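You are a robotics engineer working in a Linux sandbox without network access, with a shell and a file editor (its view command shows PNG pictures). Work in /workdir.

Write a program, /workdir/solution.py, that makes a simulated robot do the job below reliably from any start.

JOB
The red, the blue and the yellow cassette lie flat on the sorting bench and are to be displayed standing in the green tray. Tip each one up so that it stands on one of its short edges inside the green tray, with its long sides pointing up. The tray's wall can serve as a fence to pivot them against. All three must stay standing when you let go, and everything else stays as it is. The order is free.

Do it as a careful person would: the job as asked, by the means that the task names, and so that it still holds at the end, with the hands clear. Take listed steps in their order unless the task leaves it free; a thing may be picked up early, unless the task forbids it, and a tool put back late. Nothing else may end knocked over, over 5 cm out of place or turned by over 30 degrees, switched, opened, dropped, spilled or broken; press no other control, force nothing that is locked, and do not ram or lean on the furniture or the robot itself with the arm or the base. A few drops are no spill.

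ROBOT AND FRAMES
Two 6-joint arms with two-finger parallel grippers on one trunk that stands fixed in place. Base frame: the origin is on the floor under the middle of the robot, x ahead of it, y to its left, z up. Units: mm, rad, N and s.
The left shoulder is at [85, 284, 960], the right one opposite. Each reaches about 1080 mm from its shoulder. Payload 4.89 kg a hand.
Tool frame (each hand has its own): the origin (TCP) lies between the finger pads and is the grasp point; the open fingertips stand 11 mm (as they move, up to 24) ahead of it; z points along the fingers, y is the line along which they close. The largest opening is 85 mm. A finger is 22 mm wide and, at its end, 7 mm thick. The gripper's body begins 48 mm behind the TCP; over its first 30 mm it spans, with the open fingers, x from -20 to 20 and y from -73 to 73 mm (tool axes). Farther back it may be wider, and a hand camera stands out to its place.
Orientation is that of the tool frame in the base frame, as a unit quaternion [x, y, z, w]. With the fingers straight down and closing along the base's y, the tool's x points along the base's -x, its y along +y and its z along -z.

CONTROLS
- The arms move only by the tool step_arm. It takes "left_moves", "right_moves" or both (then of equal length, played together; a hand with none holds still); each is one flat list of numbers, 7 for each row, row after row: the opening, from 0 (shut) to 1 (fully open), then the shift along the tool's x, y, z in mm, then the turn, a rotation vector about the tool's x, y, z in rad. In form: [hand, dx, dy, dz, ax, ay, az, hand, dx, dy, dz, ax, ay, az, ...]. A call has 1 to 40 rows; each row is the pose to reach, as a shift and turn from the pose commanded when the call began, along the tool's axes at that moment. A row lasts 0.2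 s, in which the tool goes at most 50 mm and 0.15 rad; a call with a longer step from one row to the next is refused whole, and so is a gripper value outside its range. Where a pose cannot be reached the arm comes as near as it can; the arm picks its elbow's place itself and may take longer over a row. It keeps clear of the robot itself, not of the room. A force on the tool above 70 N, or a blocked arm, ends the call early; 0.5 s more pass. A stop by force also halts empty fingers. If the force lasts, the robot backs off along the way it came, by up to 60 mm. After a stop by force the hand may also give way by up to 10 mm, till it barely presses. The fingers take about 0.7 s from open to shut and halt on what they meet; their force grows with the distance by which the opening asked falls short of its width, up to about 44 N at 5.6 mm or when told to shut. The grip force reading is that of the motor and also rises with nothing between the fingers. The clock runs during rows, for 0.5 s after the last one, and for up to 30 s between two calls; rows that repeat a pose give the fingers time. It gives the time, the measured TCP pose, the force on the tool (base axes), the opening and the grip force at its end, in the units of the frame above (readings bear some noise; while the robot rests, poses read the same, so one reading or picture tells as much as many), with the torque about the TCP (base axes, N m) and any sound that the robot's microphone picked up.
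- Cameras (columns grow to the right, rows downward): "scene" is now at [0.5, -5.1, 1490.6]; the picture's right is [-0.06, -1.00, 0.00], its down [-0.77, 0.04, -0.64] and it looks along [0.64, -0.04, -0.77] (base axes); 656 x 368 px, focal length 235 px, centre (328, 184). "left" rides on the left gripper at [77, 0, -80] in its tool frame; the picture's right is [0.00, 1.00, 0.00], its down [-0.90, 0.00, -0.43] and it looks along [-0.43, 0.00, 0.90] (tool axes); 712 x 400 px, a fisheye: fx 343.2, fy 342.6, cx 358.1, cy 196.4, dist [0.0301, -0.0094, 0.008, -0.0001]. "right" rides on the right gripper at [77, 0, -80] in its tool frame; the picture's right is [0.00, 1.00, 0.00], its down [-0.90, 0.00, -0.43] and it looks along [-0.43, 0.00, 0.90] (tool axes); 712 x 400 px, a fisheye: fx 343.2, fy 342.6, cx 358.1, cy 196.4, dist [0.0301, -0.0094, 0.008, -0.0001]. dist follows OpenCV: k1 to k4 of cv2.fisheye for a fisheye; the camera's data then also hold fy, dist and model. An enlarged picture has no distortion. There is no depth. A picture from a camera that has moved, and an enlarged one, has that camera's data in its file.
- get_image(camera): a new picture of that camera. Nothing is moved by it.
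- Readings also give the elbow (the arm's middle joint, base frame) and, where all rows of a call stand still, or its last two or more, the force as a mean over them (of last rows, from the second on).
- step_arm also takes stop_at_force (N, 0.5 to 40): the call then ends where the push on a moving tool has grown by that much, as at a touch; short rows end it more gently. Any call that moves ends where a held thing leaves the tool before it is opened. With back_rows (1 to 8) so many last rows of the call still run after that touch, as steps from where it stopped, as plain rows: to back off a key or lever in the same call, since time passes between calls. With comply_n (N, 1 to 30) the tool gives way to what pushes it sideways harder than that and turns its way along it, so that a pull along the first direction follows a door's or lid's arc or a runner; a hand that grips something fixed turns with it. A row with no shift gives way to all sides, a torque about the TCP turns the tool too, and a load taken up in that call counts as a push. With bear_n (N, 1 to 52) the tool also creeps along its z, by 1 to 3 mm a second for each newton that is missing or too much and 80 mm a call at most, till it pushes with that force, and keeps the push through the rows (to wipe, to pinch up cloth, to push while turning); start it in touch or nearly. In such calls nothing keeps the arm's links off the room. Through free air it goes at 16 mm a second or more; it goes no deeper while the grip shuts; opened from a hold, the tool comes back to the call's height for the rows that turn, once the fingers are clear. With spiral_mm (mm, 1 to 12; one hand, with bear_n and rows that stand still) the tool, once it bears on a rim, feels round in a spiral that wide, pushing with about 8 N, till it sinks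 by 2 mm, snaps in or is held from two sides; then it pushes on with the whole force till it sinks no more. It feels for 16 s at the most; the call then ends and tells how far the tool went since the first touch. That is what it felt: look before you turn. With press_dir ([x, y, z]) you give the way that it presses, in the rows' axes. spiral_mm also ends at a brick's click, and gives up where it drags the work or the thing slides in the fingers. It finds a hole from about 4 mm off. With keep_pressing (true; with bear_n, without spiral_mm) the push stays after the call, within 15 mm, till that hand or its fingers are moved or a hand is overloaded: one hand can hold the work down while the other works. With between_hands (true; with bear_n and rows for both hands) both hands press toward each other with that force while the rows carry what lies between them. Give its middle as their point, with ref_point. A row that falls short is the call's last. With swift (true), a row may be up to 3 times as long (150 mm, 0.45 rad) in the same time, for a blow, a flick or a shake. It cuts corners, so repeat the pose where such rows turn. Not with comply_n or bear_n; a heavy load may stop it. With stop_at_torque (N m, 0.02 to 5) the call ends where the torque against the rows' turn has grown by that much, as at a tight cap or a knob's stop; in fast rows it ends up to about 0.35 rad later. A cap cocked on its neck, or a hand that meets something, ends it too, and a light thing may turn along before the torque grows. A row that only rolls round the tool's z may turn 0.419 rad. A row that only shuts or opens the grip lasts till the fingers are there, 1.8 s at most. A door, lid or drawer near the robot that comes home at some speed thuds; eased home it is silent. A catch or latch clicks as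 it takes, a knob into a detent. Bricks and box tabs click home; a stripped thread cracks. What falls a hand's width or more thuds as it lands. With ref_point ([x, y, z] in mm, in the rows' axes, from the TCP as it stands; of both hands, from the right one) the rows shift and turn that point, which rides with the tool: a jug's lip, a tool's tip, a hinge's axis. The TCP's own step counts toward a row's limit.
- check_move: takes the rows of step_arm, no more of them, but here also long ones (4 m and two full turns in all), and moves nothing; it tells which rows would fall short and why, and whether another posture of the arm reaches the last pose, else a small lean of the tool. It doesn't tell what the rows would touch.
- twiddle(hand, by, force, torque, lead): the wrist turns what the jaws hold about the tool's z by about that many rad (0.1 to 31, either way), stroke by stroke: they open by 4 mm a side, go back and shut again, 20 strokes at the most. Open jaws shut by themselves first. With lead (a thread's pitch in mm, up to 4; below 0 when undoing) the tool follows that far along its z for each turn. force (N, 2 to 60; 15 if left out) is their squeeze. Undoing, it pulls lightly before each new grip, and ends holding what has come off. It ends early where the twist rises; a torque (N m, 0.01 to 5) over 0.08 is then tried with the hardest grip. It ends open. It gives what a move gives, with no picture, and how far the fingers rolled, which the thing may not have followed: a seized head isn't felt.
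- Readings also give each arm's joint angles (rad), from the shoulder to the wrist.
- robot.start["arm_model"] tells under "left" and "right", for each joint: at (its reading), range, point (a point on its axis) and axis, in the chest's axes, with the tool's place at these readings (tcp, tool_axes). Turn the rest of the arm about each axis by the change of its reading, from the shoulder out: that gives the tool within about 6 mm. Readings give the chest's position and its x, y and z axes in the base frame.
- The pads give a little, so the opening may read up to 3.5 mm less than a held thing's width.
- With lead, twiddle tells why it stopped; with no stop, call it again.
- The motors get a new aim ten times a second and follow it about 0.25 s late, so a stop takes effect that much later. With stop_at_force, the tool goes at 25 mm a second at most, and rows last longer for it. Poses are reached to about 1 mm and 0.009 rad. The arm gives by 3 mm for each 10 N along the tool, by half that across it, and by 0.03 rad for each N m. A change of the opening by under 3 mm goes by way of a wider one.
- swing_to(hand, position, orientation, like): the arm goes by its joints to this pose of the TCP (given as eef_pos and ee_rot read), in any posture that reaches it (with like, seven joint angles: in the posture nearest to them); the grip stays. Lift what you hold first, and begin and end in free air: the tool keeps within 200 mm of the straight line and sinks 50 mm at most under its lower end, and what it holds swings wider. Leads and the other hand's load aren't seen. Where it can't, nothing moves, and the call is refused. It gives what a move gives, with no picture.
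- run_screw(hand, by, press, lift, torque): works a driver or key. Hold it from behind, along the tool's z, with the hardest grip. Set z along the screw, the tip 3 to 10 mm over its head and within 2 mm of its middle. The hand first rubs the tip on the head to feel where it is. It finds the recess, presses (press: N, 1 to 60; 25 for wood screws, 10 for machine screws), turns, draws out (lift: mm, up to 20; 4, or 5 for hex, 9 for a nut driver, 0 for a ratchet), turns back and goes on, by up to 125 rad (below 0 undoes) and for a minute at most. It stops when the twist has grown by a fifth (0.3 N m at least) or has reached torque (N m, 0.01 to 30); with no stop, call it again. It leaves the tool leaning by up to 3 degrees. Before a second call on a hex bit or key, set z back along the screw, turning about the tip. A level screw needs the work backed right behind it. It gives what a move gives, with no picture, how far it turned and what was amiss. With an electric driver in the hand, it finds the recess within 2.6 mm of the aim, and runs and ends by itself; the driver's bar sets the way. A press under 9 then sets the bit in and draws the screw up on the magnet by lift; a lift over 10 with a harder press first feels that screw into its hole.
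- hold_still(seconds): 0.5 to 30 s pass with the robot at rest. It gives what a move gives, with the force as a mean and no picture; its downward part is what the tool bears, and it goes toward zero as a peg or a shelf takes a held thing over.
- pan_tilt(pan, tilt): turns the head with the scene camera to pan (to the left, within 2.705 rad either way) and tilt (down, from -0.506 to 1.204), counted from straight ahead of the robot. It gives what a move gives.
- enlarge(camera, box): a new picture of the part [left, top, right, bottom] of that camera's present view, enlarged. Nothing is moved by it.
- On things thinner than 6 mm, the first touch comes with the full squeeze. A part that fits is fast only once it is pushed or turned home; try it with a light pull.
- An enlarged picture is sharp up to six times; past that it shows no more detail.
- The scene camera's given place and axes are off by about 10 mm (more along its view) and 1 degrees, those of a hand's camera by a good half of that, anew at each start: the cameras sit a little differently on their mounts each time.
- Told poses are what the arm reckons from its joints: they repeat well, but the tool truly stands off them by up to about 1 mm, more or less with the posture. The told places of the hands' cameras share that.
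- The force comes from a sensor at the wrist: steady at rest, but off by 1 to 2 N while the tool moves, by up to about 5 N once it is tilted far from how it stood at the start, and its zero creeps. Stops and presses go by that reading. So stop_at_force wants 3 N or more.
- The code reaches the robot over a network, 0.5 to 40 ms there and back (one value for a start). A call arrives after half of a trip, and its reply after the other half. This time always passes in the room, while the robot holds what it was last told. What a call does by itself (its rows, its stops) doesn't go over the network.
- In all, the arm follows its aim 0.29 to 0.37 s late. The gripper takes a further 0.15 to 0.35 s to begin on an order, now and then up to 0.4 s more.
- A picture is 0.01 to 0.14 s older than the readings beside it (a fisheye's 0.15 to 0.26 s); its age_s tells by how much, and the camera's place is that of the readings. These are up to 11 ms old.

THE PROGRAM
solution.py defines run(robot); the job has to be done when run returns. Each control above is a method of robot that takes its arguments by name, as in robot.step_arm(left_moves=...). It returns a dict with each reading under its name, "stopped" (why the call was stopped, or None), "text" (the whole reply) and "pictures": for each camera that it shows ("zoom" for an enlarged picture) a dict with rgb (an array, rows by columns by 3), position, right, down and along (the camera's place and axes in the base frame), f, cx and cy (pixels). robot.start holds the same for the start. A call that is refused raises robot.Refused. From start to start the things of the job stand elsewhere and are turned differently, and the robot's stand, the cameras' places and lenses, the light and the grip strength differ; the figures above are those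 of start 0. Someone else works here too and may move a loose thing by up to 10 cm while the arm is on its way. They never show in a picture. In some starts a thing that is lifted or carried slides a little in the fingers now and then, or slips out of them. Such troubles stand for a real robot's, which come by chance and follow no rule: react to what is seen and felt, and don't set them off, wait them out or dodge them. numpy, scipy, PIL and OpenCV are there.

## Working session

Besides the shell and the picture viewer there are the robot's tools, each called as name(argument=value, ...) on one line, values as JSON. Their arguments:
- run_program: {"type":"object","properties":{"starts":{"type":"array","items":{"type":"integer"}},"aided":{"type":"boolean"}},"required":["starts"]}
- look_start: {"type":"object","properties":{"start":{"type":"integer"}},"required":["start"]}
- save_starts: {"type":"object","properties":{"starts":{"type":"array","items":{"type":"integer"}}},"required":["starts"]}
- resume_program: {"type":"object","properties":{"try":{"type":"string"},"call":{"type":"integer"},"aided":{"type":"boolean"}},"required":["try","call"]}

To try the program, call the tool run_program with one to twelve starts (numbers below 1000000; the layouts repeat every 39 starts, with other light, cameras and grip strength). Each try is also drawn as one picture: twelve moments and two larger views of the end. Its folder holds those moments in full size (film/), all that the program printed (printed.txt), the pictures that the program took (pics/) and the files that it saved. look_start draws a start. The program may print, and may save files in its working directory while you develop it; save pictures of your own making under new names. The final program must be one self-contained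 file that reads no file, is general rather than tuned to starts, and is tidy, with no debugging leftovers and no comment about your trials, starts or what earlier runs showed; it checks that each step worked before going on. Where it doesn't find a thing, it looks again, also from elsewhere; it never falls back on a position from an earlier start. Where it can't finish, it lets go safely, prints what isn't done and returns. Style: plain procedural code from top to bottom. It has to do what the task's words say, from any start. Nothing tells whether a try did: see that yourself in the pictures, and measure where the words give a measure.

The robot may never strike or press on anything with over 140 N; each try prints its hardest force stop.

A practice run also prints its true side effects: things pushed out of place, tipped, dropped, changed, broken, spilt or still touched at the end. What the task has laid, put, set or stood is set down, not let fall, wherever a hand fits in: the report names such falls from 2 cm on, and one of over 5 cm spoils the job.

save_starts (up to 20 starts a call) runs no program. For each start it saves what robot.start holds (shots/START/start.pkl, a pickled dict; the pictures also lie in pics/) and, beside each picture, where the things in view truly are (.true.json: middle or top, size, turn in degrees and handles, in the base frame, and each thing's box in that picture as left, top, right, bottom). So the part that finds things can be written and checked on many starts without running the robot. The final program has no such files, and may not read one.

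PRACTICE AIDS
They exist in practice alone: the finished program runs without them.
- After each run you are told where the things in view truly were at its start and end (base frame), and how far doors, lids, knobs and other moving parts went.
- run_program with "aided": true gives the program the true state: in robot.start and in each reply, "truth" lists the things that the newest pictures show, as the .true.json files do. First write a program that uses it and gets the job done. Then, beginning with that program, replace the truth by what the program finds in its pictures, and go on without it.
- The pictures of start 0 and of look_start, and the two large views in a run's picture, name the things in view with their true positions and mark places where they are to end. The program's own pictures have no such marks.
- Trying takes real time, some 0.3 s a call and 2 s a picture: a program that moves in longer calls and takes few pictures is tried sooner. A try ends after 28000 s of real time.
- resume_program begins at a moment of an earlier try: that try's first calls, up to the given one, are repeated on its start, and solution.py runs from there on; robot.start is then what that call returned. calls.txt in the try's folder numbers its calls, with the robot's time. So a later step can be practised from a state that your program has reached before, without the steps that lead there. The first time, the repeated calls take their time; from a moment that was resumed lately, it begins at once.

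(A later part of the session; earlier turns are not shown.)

View /workdir/v/a.png

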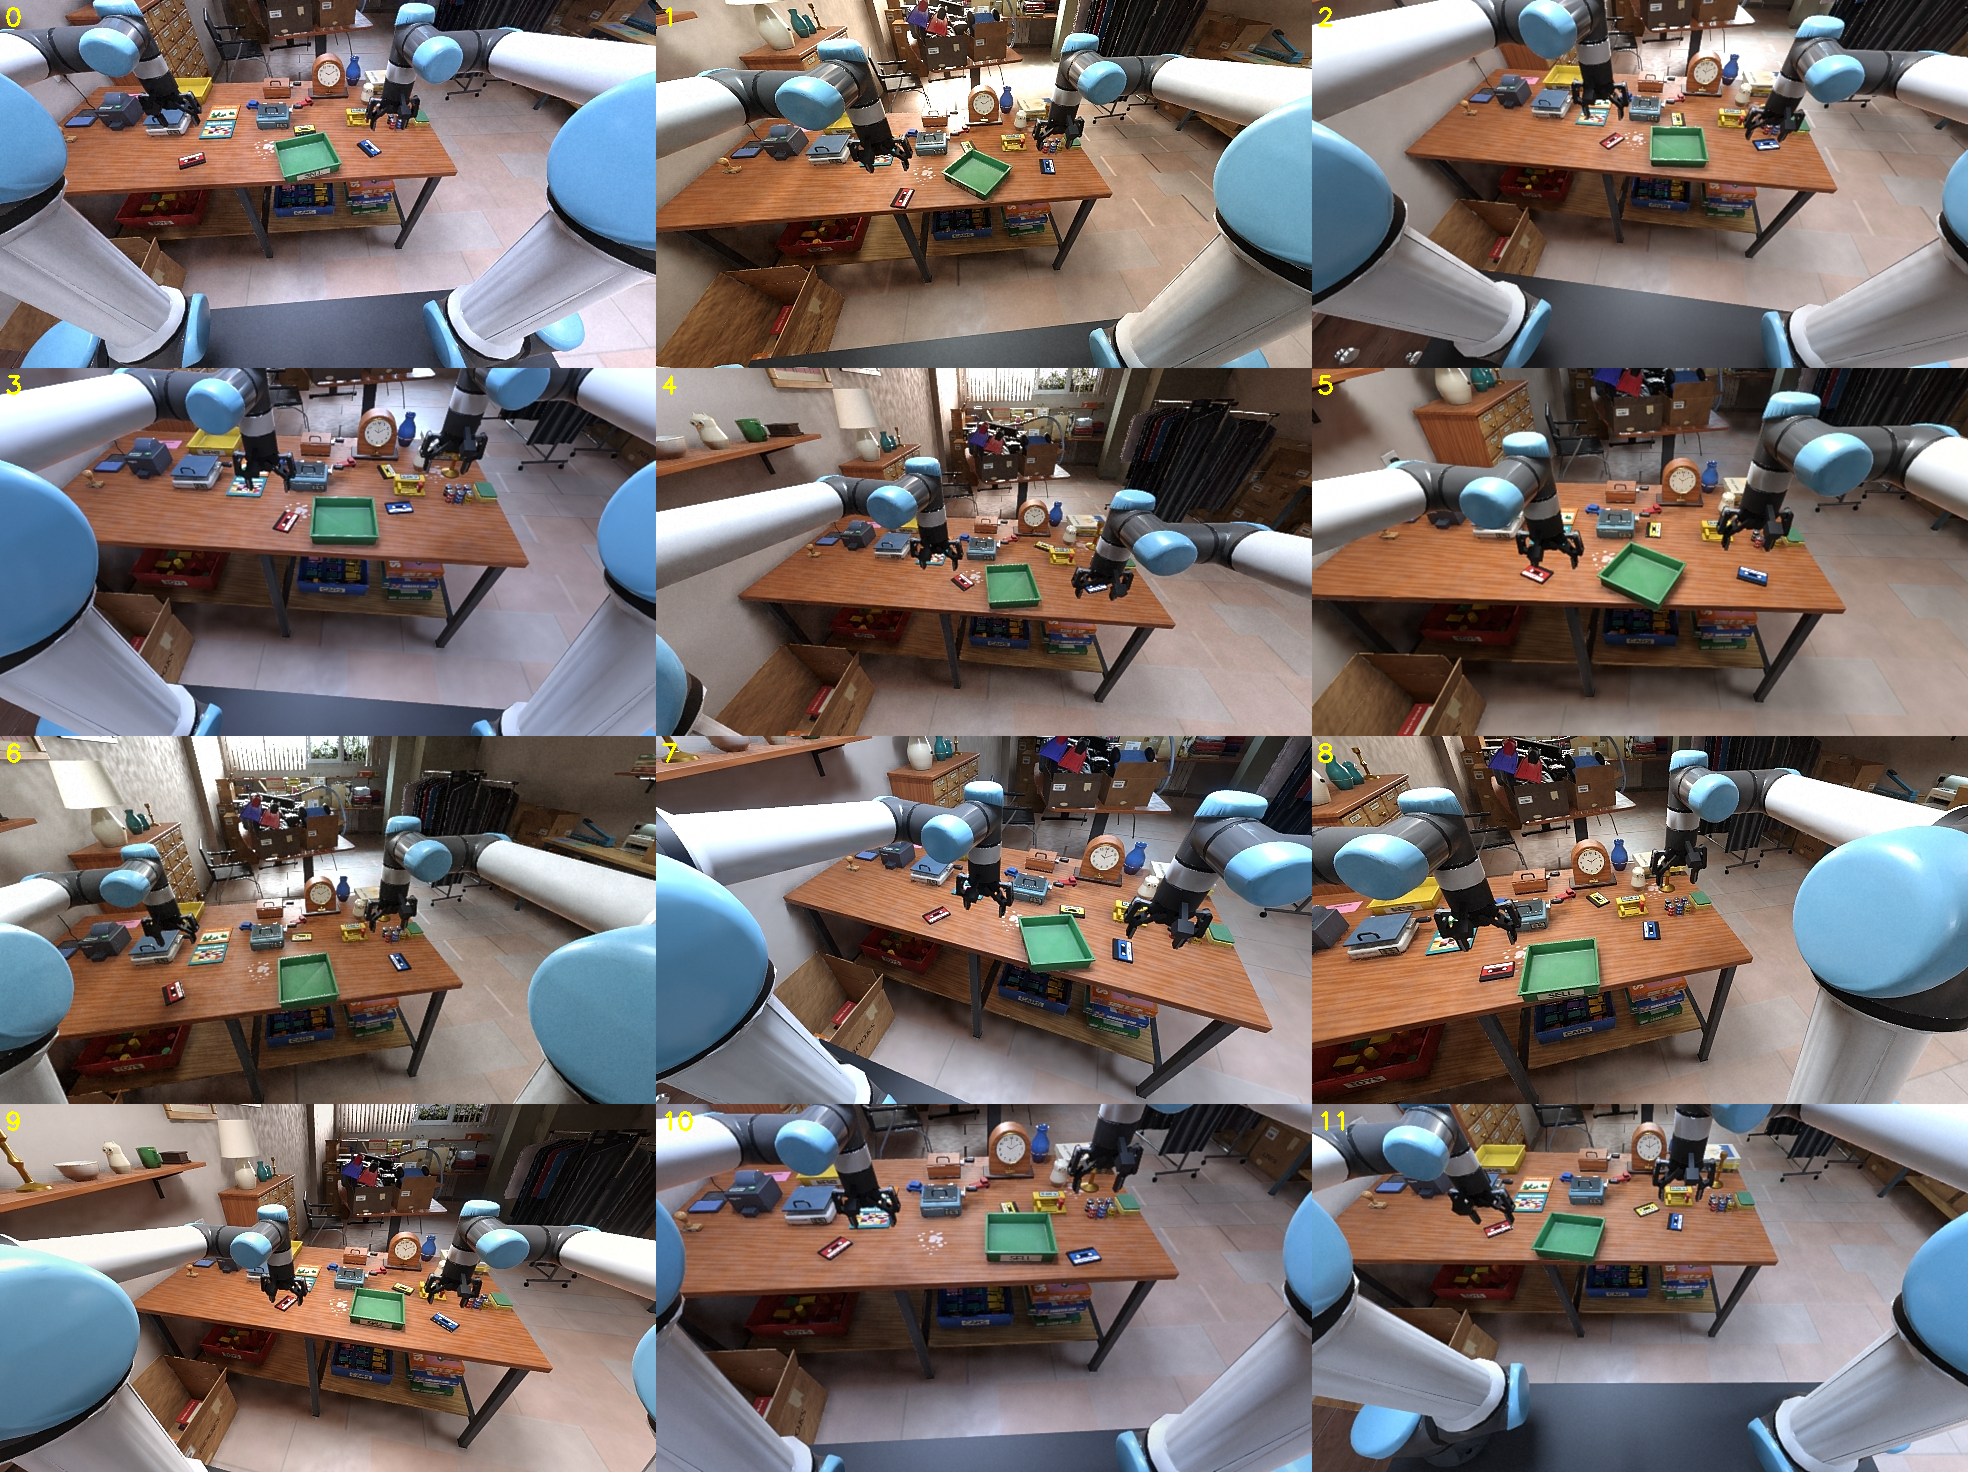

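View /workdir/v/b.png

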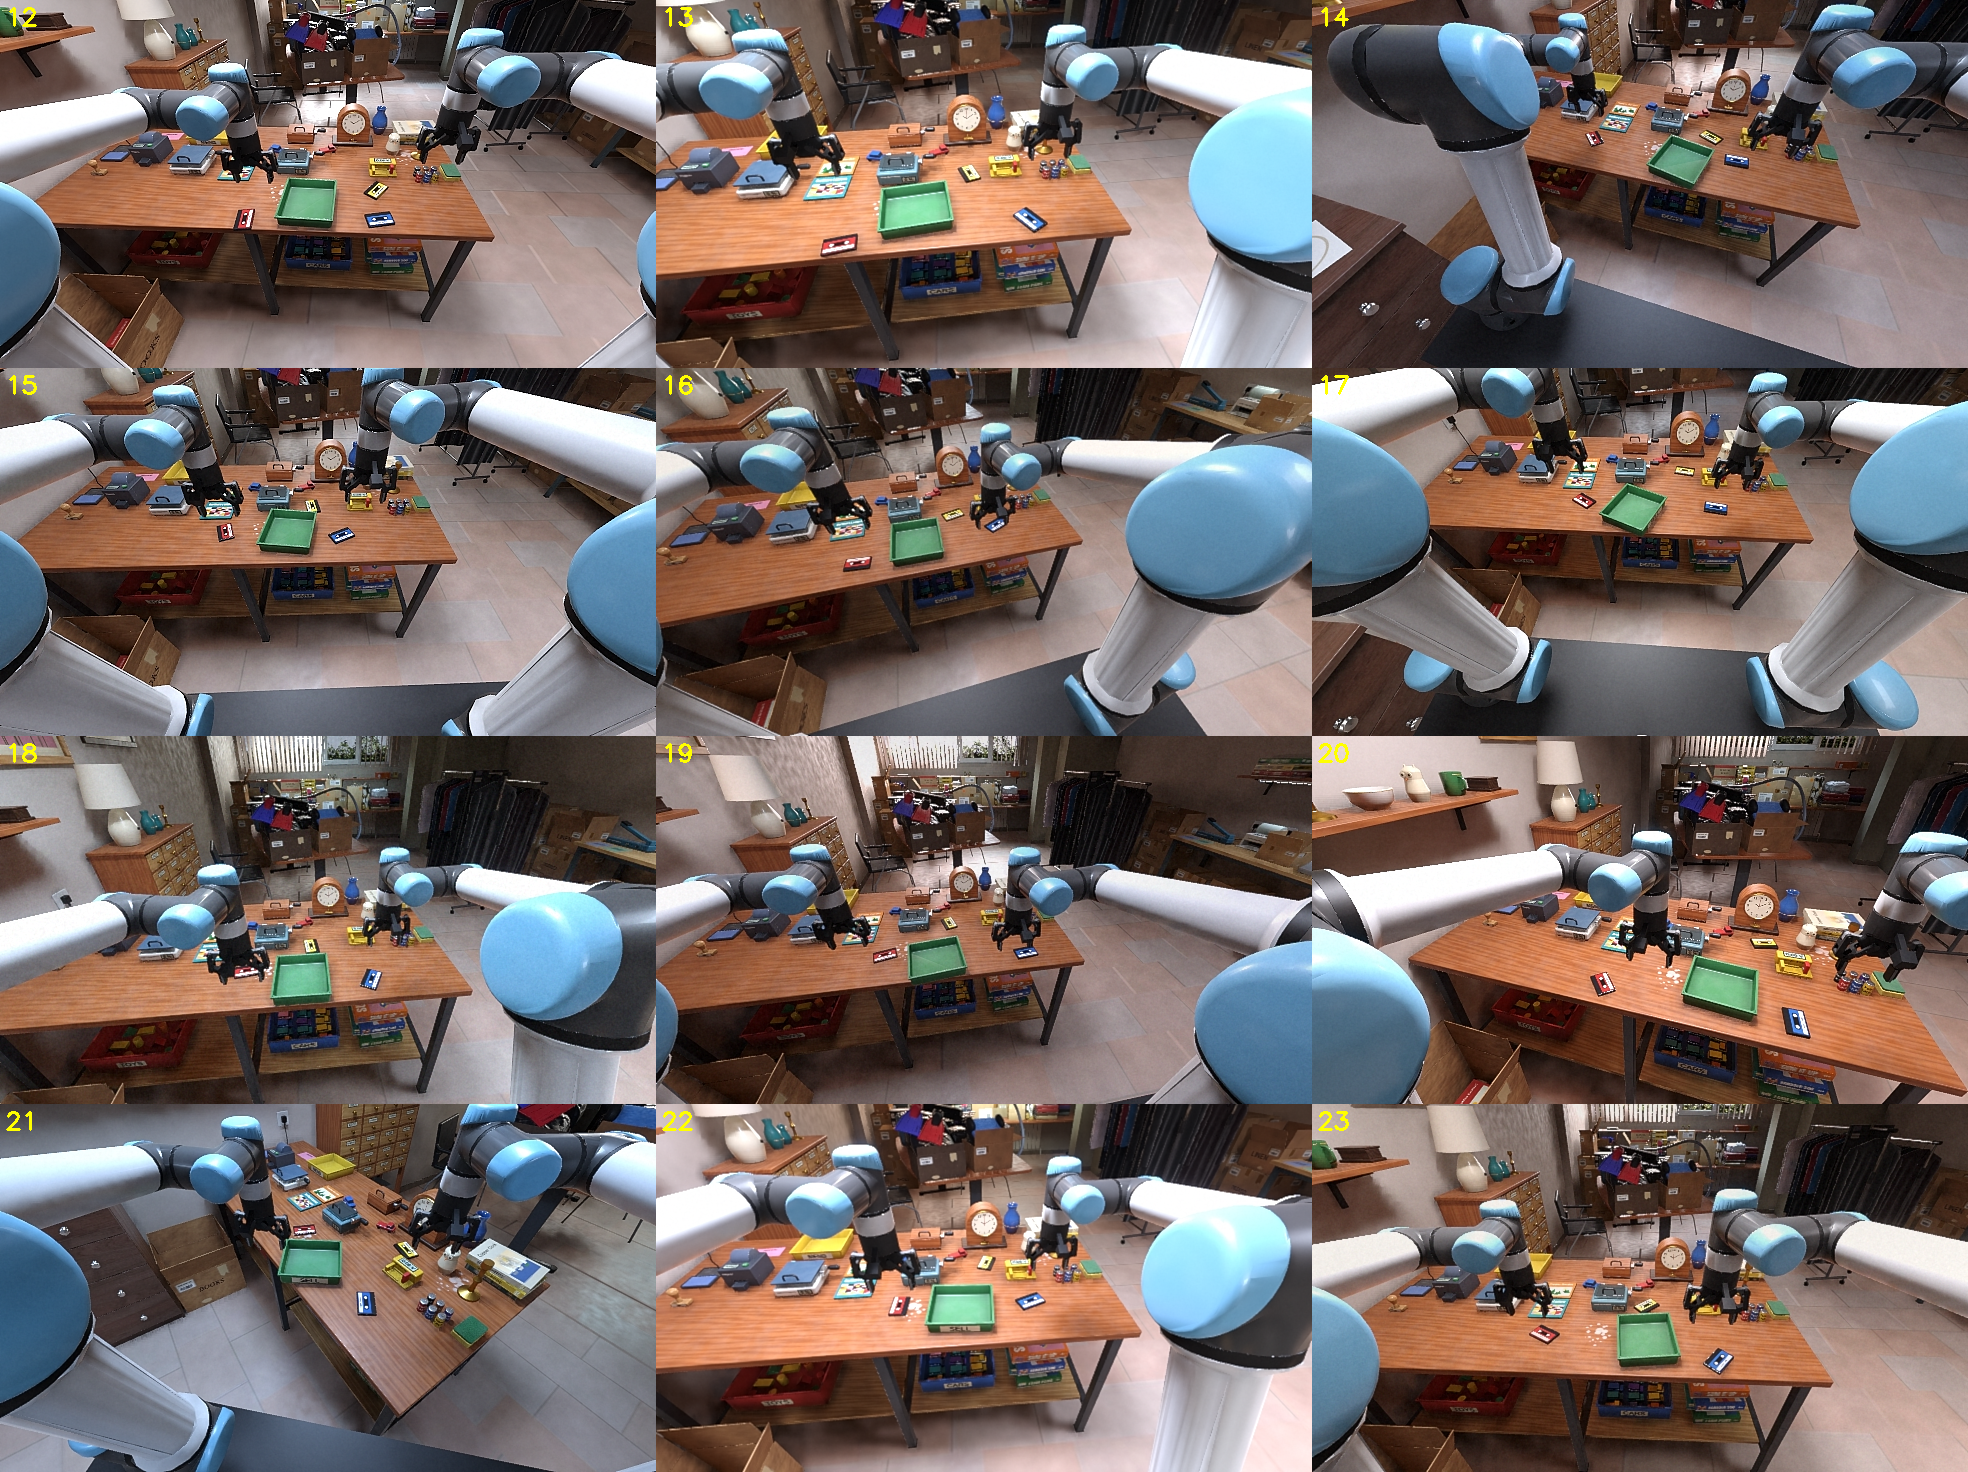

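```bash
cd /workdir && cat > kin.py <<'E'
import numpy as np
from scipy.spatial.transform import Rotation
UP=np.array([0,0,1.0])
SIDE={'left':1,'right':-1}
def rot(axis,a):
    return Rotation.from_rotvec(np.asarray(axis,float)*a).as_matrix()
def fk(hand,q):
    s=SIDE[hand]; h=-s*q[0]
    f=np.array([np.cos(h),np.sin(h),0]); n=np.cross(UP,f)
    b=np.array([60,s*420,960.])
    d=lambda a: f*np.sin(a)+UP*np.cos(a)
    el=b+425*d(q[1]); w1=el+392*d(q[1]+q[2])
    e=d(q[1]+q[2]-q[3]+np.pi/2)
    w2=w1-s*134*n; w3=w2+100*e
    dn=np.cross(n,e)
    z=dn*np.sin(q[4])-s*n*np.cos(q[4])
    x0=-e; y0=np.cross(z,x0)
    a=-s*q[5]
    x=x0*np.cos(a)+y0*np.sin(a)
    return w3+242*z,np.column_stack([x,np.cross(z,x),z]),[b,el,w1,w2,w3]
def ik(hand,p,R):
    s=SIDE[hand]; z=R[:,2]
    w=p-242*z-np.array([60,s*420,960.])
    r=np.hypot(w[0],w[1])
    if r<140: return None
    h=np.arctan2(w[1],w[0])+s*np.arcsin(134/r)
    f=np.array([np.cos(h),np.sin(h),0]); n=np.cross(UP,f)
    e=np.cross(z,n); k=np.linalg.norm(e); e/=k
    v=w-100*e; u,t=v@f,v[2]
    c=(u*u+t*t-425**2-392**2)/(2*425*392)
    if abs(c)>1: return None
    q2=np.arccos(c); q1=np.arctan2(u,t)-np.arctan2(392*np.sin(q2),425+392*c)
    q3=q1+q2-np.arctan2(-e[2],e@f)
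    q4=np.arctan2(k,-s*(z@n))
    q5=-s*np.arctan2(R[:,0]@np.cross(z,-e),R[:,0]@-e)
    return np.array([-s*h,q1,q2,q3,q4,q5])
E
python3 - <<'E'
import pickle,numpy as np,json,os
from kin import *
np.set_printoptions(precision=3,suppress=True)
for s in (0,7,21):
    d=pickle.load(open(f'shots/{s}/start.pkl','rb'))
    for h in SIDE:
        q=np.delete(d[h+'_joint angles'],2)
        p,R,_=fk(h,q)
        print(h,p-d[h+'_eef_pos'],Rotation.from_matrix(R).as_quat(),ik(h,np.array(d[h+'_eef_pos']),Rotation.from_quat(d[h+'_ee_rot']).as_matrix())-q)
T={}
for s in range(39):
    for c in ('scene','left','right'):
        for t in json.load(open(f'shots/{s}/pics/000_{c}.true.json'))['things']:
            if 'size' in t and t['name'] not in T: T[t['name']]=(s,t)
for k,v in T.items(): print(v)
E
```

```text
left [-0.385  0.756  0.35 ] [ 0.  1.  0. -0.] [ 0.001  0.001 -0.     0.001 -0.     0.001]
right [-0.19   0.056 -0.225] [-0.  1. -0.  0.] [-0.001 -0.    -0.    -0.    -0.002 -0.001]
left [ 0.035 -0.006  0.457] [-0.     1.    -0.     0.001] [-0.     0.001 -0.    -0.001 -0.    -0.   ]
right [ 0.145 -0.395  0.323] [ 0.     1.     0.001 -0.001] [ 0.     0.001 -0.    -0.001 -0.001  0.   ]
left [-0.251  0.149  0.169] [-0.  1.  0.  0.] [ 0.     0.001 -0.     0.    -0.     0.   ]
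right [-0.603  0.351 -0.282] [-0.     1.    -0.    -0.001] [-0.001 -0.     0.     0.002 -0.    -0.001]
(0, {'name': 'cassette', 'centre': [729.0, 489.0, 806.0], 'size': [100.0, 64.0, 12.0], 'yaw': -68.0, 'tilt': 0, 'foot_top_z': [800.0, 812.0], 'box': [178, 152, 206, 170]})
(0, {'name': 'sell tray', 'top': [701.0, 20.0, 804.0], 'size': [212.0, 192.0], 'yaw': -75.0})
(0, {'name': 'tray', 'centre': [701.0, 20.0, 825.0], 'size': [220.0, 200.0, 50.0], 'yaw': -75.0, 'tilt': 0, 'foot_top_z': [800.0, 850.0], 'box': [273, 132, 342, 184]})
(0, {'name': 'hinged disc case', 'centre': [935.0, 430.0, 804.0], 'size': [142.0, 127.0, 8.0], 'yaw': -90.0, 'tilt': 0, 'foot_top_z': [800.0, 808.0], 'box': [199, 122, 236, 140]})
(0, {'name': 'battery', 'centre': [900.0, -390.0, 825.0], 'size': [26.0, 26.0, 50.0], 'yaw': -33.0, 'tilt': 0, 'foot_top_z': [800.0, 850.0], 'box': [389, 118, 396, 130]})
(1, {'name': 'battery tester', 'centre': [960.0, -240.0, 825.0], 'size': [120.0, 90.0, 50.0], 'yaw': -90.0, 'tilt': 0, 'foot_top_z': [800.0, 850.0], 'box': [345, 134, 371, 152]})
(6, {'name': 'cassette rewinder', 'centre': [980.0, 120.0, 837.0], 'size': [150.0, 120.0, 75.0], 'yaw': -90.0, 'tilt': 0, 'foot_top_z': [800.0, 875.0], 'box': [250, 189, 285, 215]})
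(6, {'name': 'disc cleaner', 'centre': [992.0, 600.0, 830.0], 'size': [160.0, 184.0, 60.0], 'yaw': -90.0, 'tilt': 0, 'foot_top_z': [800.0, 860.0], 'box': [131, 199, 184, 230]})
(21, {'name': 'candlestick', 'centre': [679.0, -382.0, 877.0], 'size': [80.0, 80.0, 155.0], 'yaw': -135.0, 'tilt': 0, 'foot_top_z': [800.0, 955.0], 'box': [457, 155, 495, 199]})
(21, {'name': 'china owl', 'centre': [792.0, -311.0, 854.0], 'size': [71.0, 71.0, 108.0], 'yaw': -135.0, 'tilt': 0, 'foot_top_z': [800.0, 908.0], 'box': [437, 141, 461, 171]})
```

```bash
cd /workdir && cat > mot.py <<'E'
import pickle
NOW={}
def note(r):
    NOW.update({k:v for k,v in r.items() if k!='pictures'}); return r
def pose(hand):
    return np.array(NOW[hand+'_eef_pos'],float),Rotation.from_quat(NOW[hand+'_ee_rot']).as_matrix()
def tool(yaw,lean):
    # camera side points to yaw; lean>0 lifts the camera side
    u=np.array([np.cos(yaw),np.sin(yaw),0])
    z=u*np.sin(lean)-UP*np.cos(lean); x=u*np.cos(lean)+UP*np.sin(lean)
    return np.column_stack([x,np.cross(z,x),z])
def play(robot,hand,poses,opening,**kw):
    for i in range(0,len(poses),40):
        p0,R0=pose(hand); rows=[]
        for p,R in poses[i:i+40]:
            rows+=[opening/85,*(R0.T@(p-p0)),*Rotation.from_matrix(R0.T@R).as_rotvec()]
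        r=note(robot.step_arm(**{hand+'_moves':[float(v) for v in rows]},**kw))
        if r['stopped']: print('STOP',r['stopped']); break
    return r
def line(robot,hand,p,R,opening,step=35,hold=1,**kw):
    p0,R0=pose(hand); p=np.array(p,float); w=Rotation.from_matrix(R0.T@R).as_rotvec()
    n=int(max(1,np.ceil(np.linalg.norm(p-p0)/step),np.ceil(np.linalg.norm(w)/0.12)))
    return play(robot,hand,[(p0+(p-p0)*k/n,R0@rot(w,k/n)) for k in range(1,n+1)]+[(p,R)]*hold,opening,**kw)
def joint(robot,hand,p,R,opening):
    p0,R0=pose(hand); a=ik(hand,p0,R0); b=ik(hand,np.array(p,float),R)
    P=[fk(hand,a+(b-a)*t)[:2] for t in np.linspace(0,1,200)]
    out=[];last=P[0]
    for c in P[1:]:
        if np.linalg.norm(c[0]-last[0])>35 or Rotation.from_matrix(last[1].T@c[1]).magnitude()>0.11: out.append(c);last=c
    return play(robot,hand,out+[P[-1]]*2,opening)
def keep(name,r):
    pickle.dump(dict(r),open(name+'.pkl','wb')); return r
E
cat > e1.py <<'E'
def run(robot):
    import time
    note(robot.start)
    r=joint(robot,'left',[560,300,1150],tool(np.pi,0),85)
    print(r['text']); print(r.keys(), r['pictures'].keys())
    r=note(robot.pan_tilt(pan=0,tilt=0.7)); print(r['text'][:300],r['pictures'].keys())
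    r=keep('sz',robot.enlarge(camera='scene',box=[164,92,492,276])); print(r['text'],{k:v for k,v in r['pictures']['zoom'].items() if k!='rgb'},r['pictures']['zoom']['rgb'].shape)
    i=0
    for p in ([850,-100,1100],[850,-180,1100],[850,-260,1100],[850,-340,1100],[770,-260,1100]):
        r=joint(robot,'right',p,tool(np.pi,0),85)
        print(NOW['right_eef_pos'],NOW['right_ee_rot'])
        keep(f'm{i}',robot.get_image(camera='right')); i+=1
    r=keep('rz',robot.enlarge(camera='right',box=[156,50,556,350])); print({k:v for k,v in r['pictures']['zoom'].items() if k!='rgb'},r['pictures']['zoom']['rgb'].shape)
    cs=[t for t in robot.start['truth'] if t['name']=='cassette'] if isinstance(robot.start['truth'],list) else None
    print(cs)
    r=joint(robot,'right',[697,-260,900],tool(np.pi,0),85)
    keep('blue',robot.get_image(camera='right'))
    keep('bluez',robot.enlarge(camera='right',box=[236,100,476,300]))
    r=joint(robot,'right',[600,-50,1200],tool(np.pi,0),85)
    r=joint(robot,'left',[600,250,1200],tool(np.pi/2,np.radians(60)).copy() if 0 else tool(-np.pi/2,np.radians(65)),85) if 0 else None
    r=joint(robot,'left',[600,200,1270],tool(np.pi/2,np.radians(-60)),85)
    keep('g0',robot.get_image(camera='left'))
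    r=joint(robot,'right',[600,-50,1200],tool(np.pi/2,0),85)
    keep('g1',robot.get_image(camera='left'))
    r=joint(robot,'right',[600,-50,1200],tool(np.pi/2,0),0)
    r=joint(robot,'right',[600,-50,1200],tool(np.pi/2,0),0)
    keep('g2',robot.get_image(camera='left'))
E
cat kin.py mot.py e1.py > solution.py
```

```text
(no output)
```

run_program(starts=[20], aided=true)

```text
start 20: the program crashed; ended at 3 s after 3 calls; force stops 0; side effects: none; picture: runs/003_start20/film.png
truly, at the start (base frame, mm): cassette middle [683.0, 364.0, 806.0], turned -140.0 degrees; sell tray top [767.0, -34.0, 804.0], turned 85.0 degrees; cassette middle [697.0, -260.0, 806.0], turned -179.0 degrees; cassette middle [1097.0, -201.0, 806.0], turned -75.0 degrees; tray middle [767.0, -34.0, 825.0], turned 85.0 degrees; battery tester contact slider middle [937.0, -325.0, 837.0], slid to 0.0 (shut 0.0, open 13.0); battery middle [900.0, -440.0, 825.0], turned -33.0 degrees; battery middle [900.0, -476.0, 825.0], turned -56.0 degrees; battery middle [900.0, -512.0, 825.0], turned -47.0 degrees; battery middle [940.0, -440.0, 825.0], turned -71.0 degrees
truly, at the end (base frame, mm): cassette middle [683.0, 364.0, 806.0], turned -140.0 degrees; sell tray top [767.0, -34.0, 804.0], turned 85.0 degrees; cassette middle [697.0, -260.0, 806.0], turned -179.0 degrees; cassette middle [1097.0, -201.0, 806.0], turned -75.0 degrees; battery tester contact slider middle [937.0, -325.0, 837.0], slid to 0.0 (shut 0.0, open 13.0); battery middle [900.0, -440.0, 825.0], turned -33.0 degrees; tray middle [767.0, -34.0, 825.0], turned 85.0 degrees; battery middle [900.0, -476.0, 825.0], turned -56.0 degrees; battery middle [900.0, -512.0, 825.0], turned -47.0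 degrees; battery middle [940.0, -440.0, 825.0], turned -71.0 degrees
truly, parts that move: battery tester contact slider slides from 0 (shut) to 13 (open) mm: 0 at the start, 0 to 0 on the way, 0 at the end
time: 1.9
left_eef_pos: [559.3, 300.0, 1150.3]
left_ee_rot: [0.001, 1.0, -0.001, 0.001]
left_contact_force: [-0.1, -0.6, -0.6]
left_torque: [0.09, -0.02, -0.01]
left_opening: 85.2
left_gripper_force: 0.0
left_joint angles: [-0.03, 0.009, 0.0, 1.545, 1.553, 1.569, -0.03]
left_elbow: [64.1, 413.1, 1385.0]
right_eef_pos: [610.6, -308.7, 1094.9]
right_ee_rot: [0.0, 1.0, 0.0, 0.0]
right_contact_force: [-0.6, 0.6, -0.4]
right_torque: [-0.07, -0.08, 0.01]
right_opening: 85.2
right_gripper_force: 0.2
right_joint angles: [-0.042, 0.133, 0.0, 1.552, 1.682, 1.571, -0.04]
right_elbow: [115.9, -415.0, 1380.8]
left joints allow a turn about the tool's z of: [2.967, -2.967]
chest position: [-0.1, 0.1, 960.1]
chest axes: [[1.0, 0.0, 0.0], [0.0, 1.0, 0.0], [0.0, 0.0, 1.0]]
head pan, tilt: [0.267, 0.562]
dict_keys(['stopped', 'text', 'time', 'left_eef_pos', 'left_ee_rot', 'left_contact_force', 'left_torque', 'left_opening', 'left_gripper_force', 'left_joint angles', 'left_elbow', 'right_eef_pos', 'right_ee_rot', 'right_contact_force', 'right_torque', 'right_opening', 'right_gripper_force', 'right_joint angles', 'right_elbow', "left joints allow a turn about the tool's z of", 'chest position', 'chest axes', 'head pan, tilt', 'truth', 'pictures']) dict_keys([])
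time: 3.1
left_eef_pos: [559.4, 299.8, 1150.2]
left_ee_rot: [0.001, 1.0, -0.001, 0.001]
left_contact_force: [-0.3, -0.5, 0.0]
left_torque: [0.06, -0.05, -0.02]
left_opening: 85.2
left_gripper_force: 0.0
left_joint angles: [-0.028, 0.009, 0.0, 1.545, 1.553, 1.569, -0.03]
left_elbow: [64.1, 413.1, 138 dict_keys([])
2.00 times; it has an f, cx and cy of its own {'position': array([1.0400e+01, 1.0000e-01, 1.5063e+03]), 'right': array([ 0.0016, -1.    ,  0.    ]), 'down': array([-0.6452, -0.001 , -0.764 ]), 'along': array([ 0.764 ,  0.0012, -0.6452]), 'f': 565.0, 'cx': 328.0, 'cy': 184.0, 'age_s': 0.078} (368, 656, 3)
Traceback (most recent call last):
  File "solution.py", line 78, in run
    r=joint(robot,'right',p,tool(np.pi,0),85)
  File "solution.py", line 62, in joint
    P=[fk(hand,a+(b-a)*t)[:2] for t in np.linspace(0,1,200)]
                  ~^~
TypeError: unsupported operand type(s) for -: 'NoneType' and 'float'
```

```bash
cd /workdir && cat > e1.py <<'E'
def run(robot):
    import time
    note(robot.start)
    r=joint(robot,'left',[560,300,1150],tool(np.pi,0),85)
    r=note(robot.pan_tilt(pan=0,tilt=0.7))
    i=0
    for p in ([900,-100,1050],[900,-160,1050],[900,-220,1050],[900,-280,1050],[840,-220,1050],[930,-220,1000]):
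        r=joint(robot,'right',p,tool(0.5,np.radians(45)),85)
        print(NOW['right_eef_pos'],NOW['right_ee_rot'],NOW['right_joint angles'])
        keep(f'm{i}',robot.get_image(camera='right')); i+=1
    r=keep('rz',robot.enlarge(camera='right',box=[156,50,556,350])); print(r['text'],{k:v for k,v in r['pictures']['zoom'].items() if k!='rgb'},r['pictures']['zoom']['rgb'].shape)
    r=joint(robot,'right',[697,-260,1050],tool(np.pi,0),85)
    r=joint(robot,'right',[697,-260,900],tool(np.pi,0),85)
    keep('blue',robot.get_image(camera='right'))
    keep('bluez',robot.enlarge(camera='right',box=[236,100,476,300]))
    r=joint(robot,'right',[600,-100,1150],tool(np.pi,0),85)
    r=joint(robot,'left',[600,170,1270],tool(np.pi/2,np.radians(-60)),85)
    keep('g0',robot.get_image(camera='left'))
    r=joint(robot,'right',[600,-100,1150],tool(np.pi/2,0),85)
    keep('g1',robot.get_image(camera='left'))
    r=joint(robot,'right',[600,-100,1150],tool(np.pi/2,0),0)
    r=joint(robot,'right',[600,-100,1150],tool(np.pi/2,0),0)
    keep('g2',robot.get_image(camera='left'))
E
cat kin.py mot.py e1.py > solution.py
```

```text
(no output)
```

run_program(starts=[20], aided=true)

```text
start 20: the program ran to its end; ended at 37 s after 27 calls; force stops 0; side effects: none; picture: runs/004_start20/film.png
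truly, at the start (base frame, mm): cassette middle [683.0, 364.0, 806.0], turned -140.0 degrees; sell tray top [767.0, -34.0, 804.0], turned 85.0 degrees; cassette middle [697.0, -260.0, 806.0], turned -179.0 degrees; cassette middle [1097.0, -201.0, 806.0], turned -75.0 degrees; tray middle [767.0, -34.0, 825.0], turned 85.0 degrees; battery tester contact slider middle [937.0, -325.0, 837.0], slid to 0.0 (shut 0.0, open 13.0); battery middle [900.0, -440.0, 825.0], turned -33.0 degrees; battery middle [900.0, -476.0, 825.0], turned -56.0 degrees; battery middle [900.0, -512.0, 825.0], turned -47.0 degrees; battery middle [940.0, -440.0, 825.0], turned -71.0 degrees
truly, at the end (base frame, mm): cassette middle [683.0, 364.0, 806.0], turned -140.0 degrees; sell tray top [767.0, -34.0, 804.0], turned 85.0 degrees; cassette middle [697.0, -260.0, 806.0], turned -179.0 degrees; cassette middle [1097.0, -201.0, 806.0], turned -75.0 degrees; tray middle [767.0, -34.0, 825.0], turned 85.0 degrees
truly, parts that move: battery tester contact slider slides from 0 (shut) to 13 (open) mm: 0 at the start, 0 to 0 on the way, 0 at the end; cassette rewinder crank turns from 0 (shut) to 360 (open) degrees: 0 at the start, 0 to 0 on the way, 0 at the end; cassette rewinder lid turns from 0 (shut) to 100 (open) degrees: -0 at the start, -0 to -0 on the way, -0 at the end; mantel clock winding key turns from 0 (shut) to 360 (open) degrees: 0 at the start, 0 to 0 on the way, 0 at the end; mantel clock second hand turns from 0 (shut) to 360 (open) degrees: 0 at the start, 0 to 0 on the way, 0 at the end
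[900.2, -100.5, 1049.6] [0.896, 0.227, 0.371, -0.096] [0.147, 0.703, 0.0, 1.21, 2.667, 1.323, 2.892]
[899.6, -159.5, 1050.5] [0.895, 0.229, 0.371, -0.092] [0.066, 0.658, 0.0, 1.283, 2.677, 1.274, 2.822]
[900.2, -220.4, 1050.4] [0.894, 0.23, 0.372, -0.096] [-0.024, 0.625, 0.0, 1.335, 2.674, 1.203, 2.749]
[900.2, -279.4, 1049.6] [0.897, 0.226, 0.369, -0.094] [-0.11, 0.602, 0.0, 1.365, 2.651, 1.157, 2.688]
[839.7, -220.5, 1050.3] [0.894, 0.23, 0.372, -0.095] [-0.028, 0.494, 0.0, 1.552, 2.759, 1.204, 2.749]
[929.5, -219.9, 999.4] [0.894, 0.23, 0.371, -0.096] [-0.023, 0.742, 0.0, 1.274, 2.73, 1.206, 2.751]
1.48 times; it has an f, cx and cy of its own {'position': array([ 928. , -220.8, 1110.1]), 'right': array([ 4.826e-01, -8.759e-01, -1.000e-04]), 'down': array([-0.8249, -0.4544, -0.336 ]), 'along': array([ 0.2943,  0.1622, -0.9418]), 'f': 507.2, 'cx': 360.6, 'cy': 348.5, 'age_s': 0.258} (712, 712, 3)
```

```bash
cd /workdir && ls runs/004_start20 runs/004_start20/pics && cat runs/004_start20/calls.txt | cut -c1-150 | head -8 && python3 - <<'E'
import pickle,cv2,numpy as np
def im(n):
    d=pickle.load(open(f'runs/004_start20/{n}.pkl','rb')); p=list(d['pictures'].values())[0]; return p['rgb'][:,:,::-1]
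cv2.imwrite('v/a.png',np.vstack([np.hstack([im('m0'),im('m2')]),np.hstack([im('g0'),im('g1')]),np.hstack([im('g2'),im('blue')])]))
a,b=im('rz'),im('bluez');print(a.shape,b.shape)
cv2.imwrite('v/b.png',np.hstack([a,cv2.copyMakeBorder(b,0,712-b.shape[0],0,0,0)]))
E
```

```text
runs/004_start20:
blue.pkl
bluez.pkl
calls.txt
film
film.png
g0.pkl
g1.pkl
g2.pkl
m0.pkl
m1.pkl
m2.pkl
m3.pkl
m4.pkl
m5.pkl
pics
printed.txt
rz.pkl
solution.py

runs/004_start20/pics:
000_left.json
000_left.png
000_right.json
000_right.png
000_scene.json
000_scene.png
005_right.json
005_right.png
007_right.json
007_right.png
009_right.json
009_right.png
011_right.json
011_right.png
014_right.json
014_right.png
016_right.json
016_right.png
017_zoom.json
017_zoom.png
021_right.json
021_right.png
022_zoom.json
022_zoom.png
026_left.json
026_left.png
028_left.json
028_left.png
032_left.json
032_left.png
1 1.9 s step_arm
2 3.1 s pan_tilt
3 8.9 s step_arm
4 9.0 s get_image
5 10.2 s step_arm
6 10.2 s get_image
7 11.5 s step_arm
8 11.5 s get_image
(712, 712, 3) (712, 712, 3)
```

View /workdir/v/a.png

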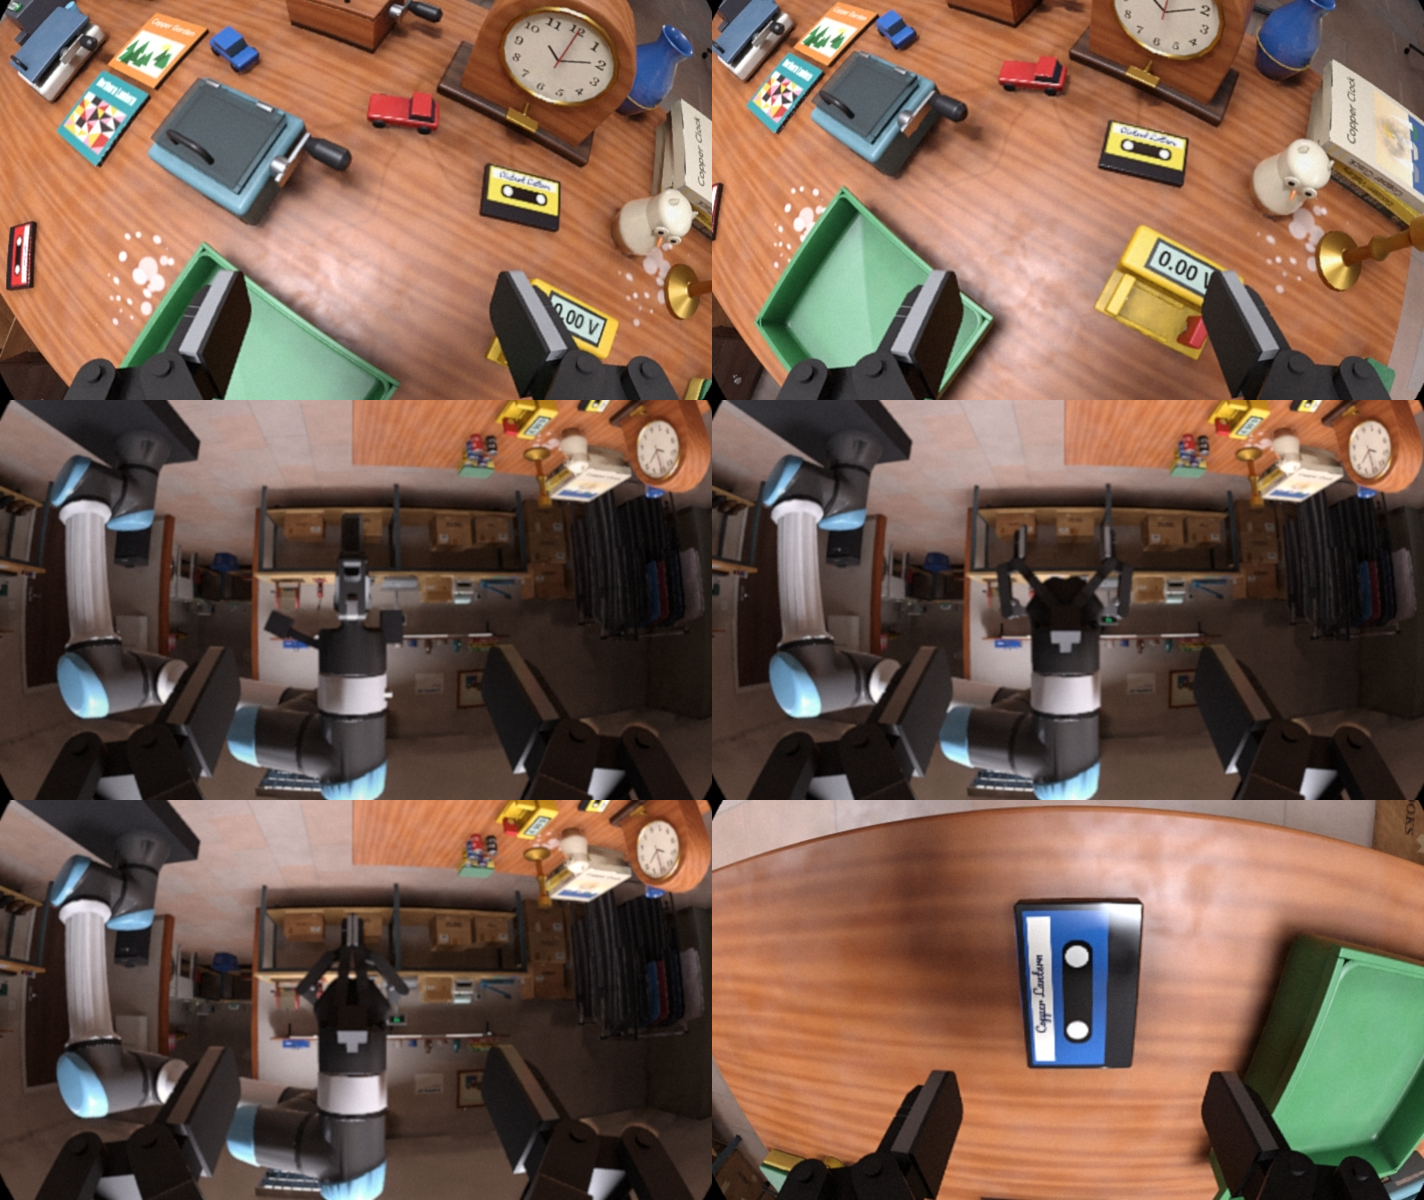

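View /workdir/v/b.png

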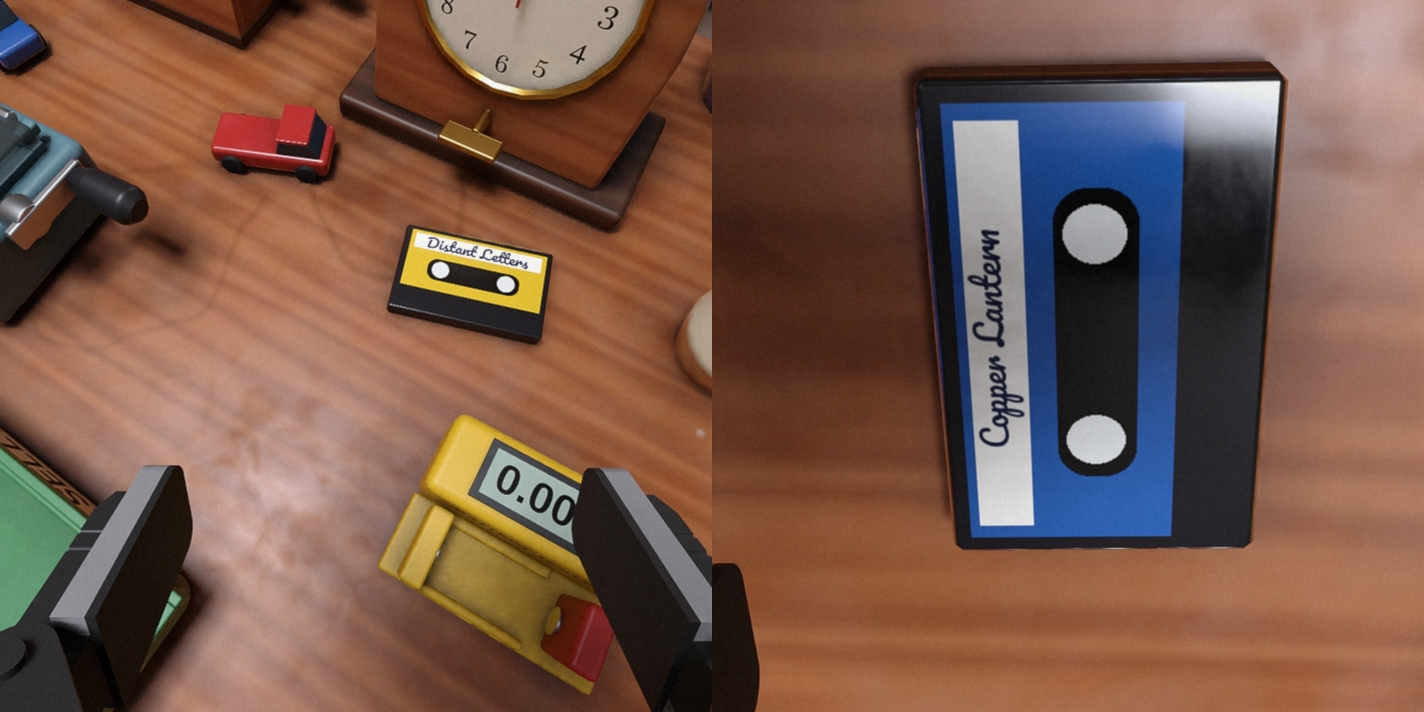

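```bash
cd /workdir && cat > vis.py <<'E'
import cv2,pickle,numpy as np
def project(cam,P):
    d=(np.asarray(P,float)-cam['position'])@np.column_stack([cam['right'],cam['down'],cam['along']])
    x,y,z=d[...,0],d[...,1],d[...,2]
    if cam.get('model')=='fisheye':
        r=np.hypot(x,y)+1e-9; t=np.arctan2(r,z); k=cam['dist']; t2=t*t
        s=t*(1+t2*(k[0]+t2*(k[1]+t2*(k[2]+t2*k[3]))))/r
    else: s=1/np.maximum(z,1e-3)
    return np.stack([cam['cx']+cam['f']*x*s,cam['cy']+cam.get('fy',cam['f'])*y*s],-1)
def sample(cam,P):
    uv=project(cam,P).astype(np.float32)-0.5
    return cv2.remap(cam['rgb'],uv[...,0],uv[...,1],cv2.INTER_LINEAR)
def load(path):
    d=pickle.load(open(path,'rb')); return list(d['pictures'].values())[0],d
E
python3 - <<'E'
from vis import *
from kin import *
cam,d=load('runs/004_start20/bluez.pkl')
a=np.radians(-179);u=np.array([np.cos(a),np.sin(a),0]);v=np.cross(UP,u)
X,Y=np.meshgrid(np.arange(-60,60,.125),np.arange(45,-45,-.125))
im=sample(cam,np.array([697,-260,812])+X[...,None]*u+Y[...,None]*v)[:,:,::-1].copy()
for x in range(-60,60,10): cv2.line(im,((x+60)*8,0),((x+60)*8,15),(0,255,0)); cv2.putText(im,str(x),((x+60)*8,30),0,.4,(0,255,0))
for y in range(-40,45,10): cv2.line(im,(0,(45-y)*8),(15,(45-y)*8),(0,255,0)); cv2.putText(im,str(y),(18,(45-y)*8),0,.4,(0,255,0))
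outs=[]
for n in ('g0','g1','g2'):
    cam,d=load(f'runs/004_start20/{n}.pkl')
    p=np.array(d['right_eef_pos']);
    X,Z=np.meshgrid(np.arange(-120,120,.5),np.arange(60,-300,-.5))
    o=sample(cam,p+X[...,None]*np.array([1,0,0])-Z[...,None]*UP)[:,:,::-1].copy()
    o=np.clip((o/255.)**.55*255,0,255).astype(np.uint8)
    for x in range(-100,120,20): cv2.line(o,((x+120)*2,0),((x+120)*2,719),(0,120,0)); cv2.putText(o,str(x),((x+120)*2,15),0,.35,(0,255,0))
    for z in range(-280,60,20): cv2.line(o,(0,(60-z)*2),(479,(60-z)*2),(0,120,0)); cv2.putText(o,str(z),(0,(60-z)*2),0,.35,(0,255,0))
    outs.append(o)
cv2.imwrite('v/a.png',im);cv2.imwrite('v/b.png',np.hstack(outs))
E
```

```text
Traceback (most recent call last):
  File "<stdin>", line 12, in <module>
KeyError: 'right_eef_pos'
```

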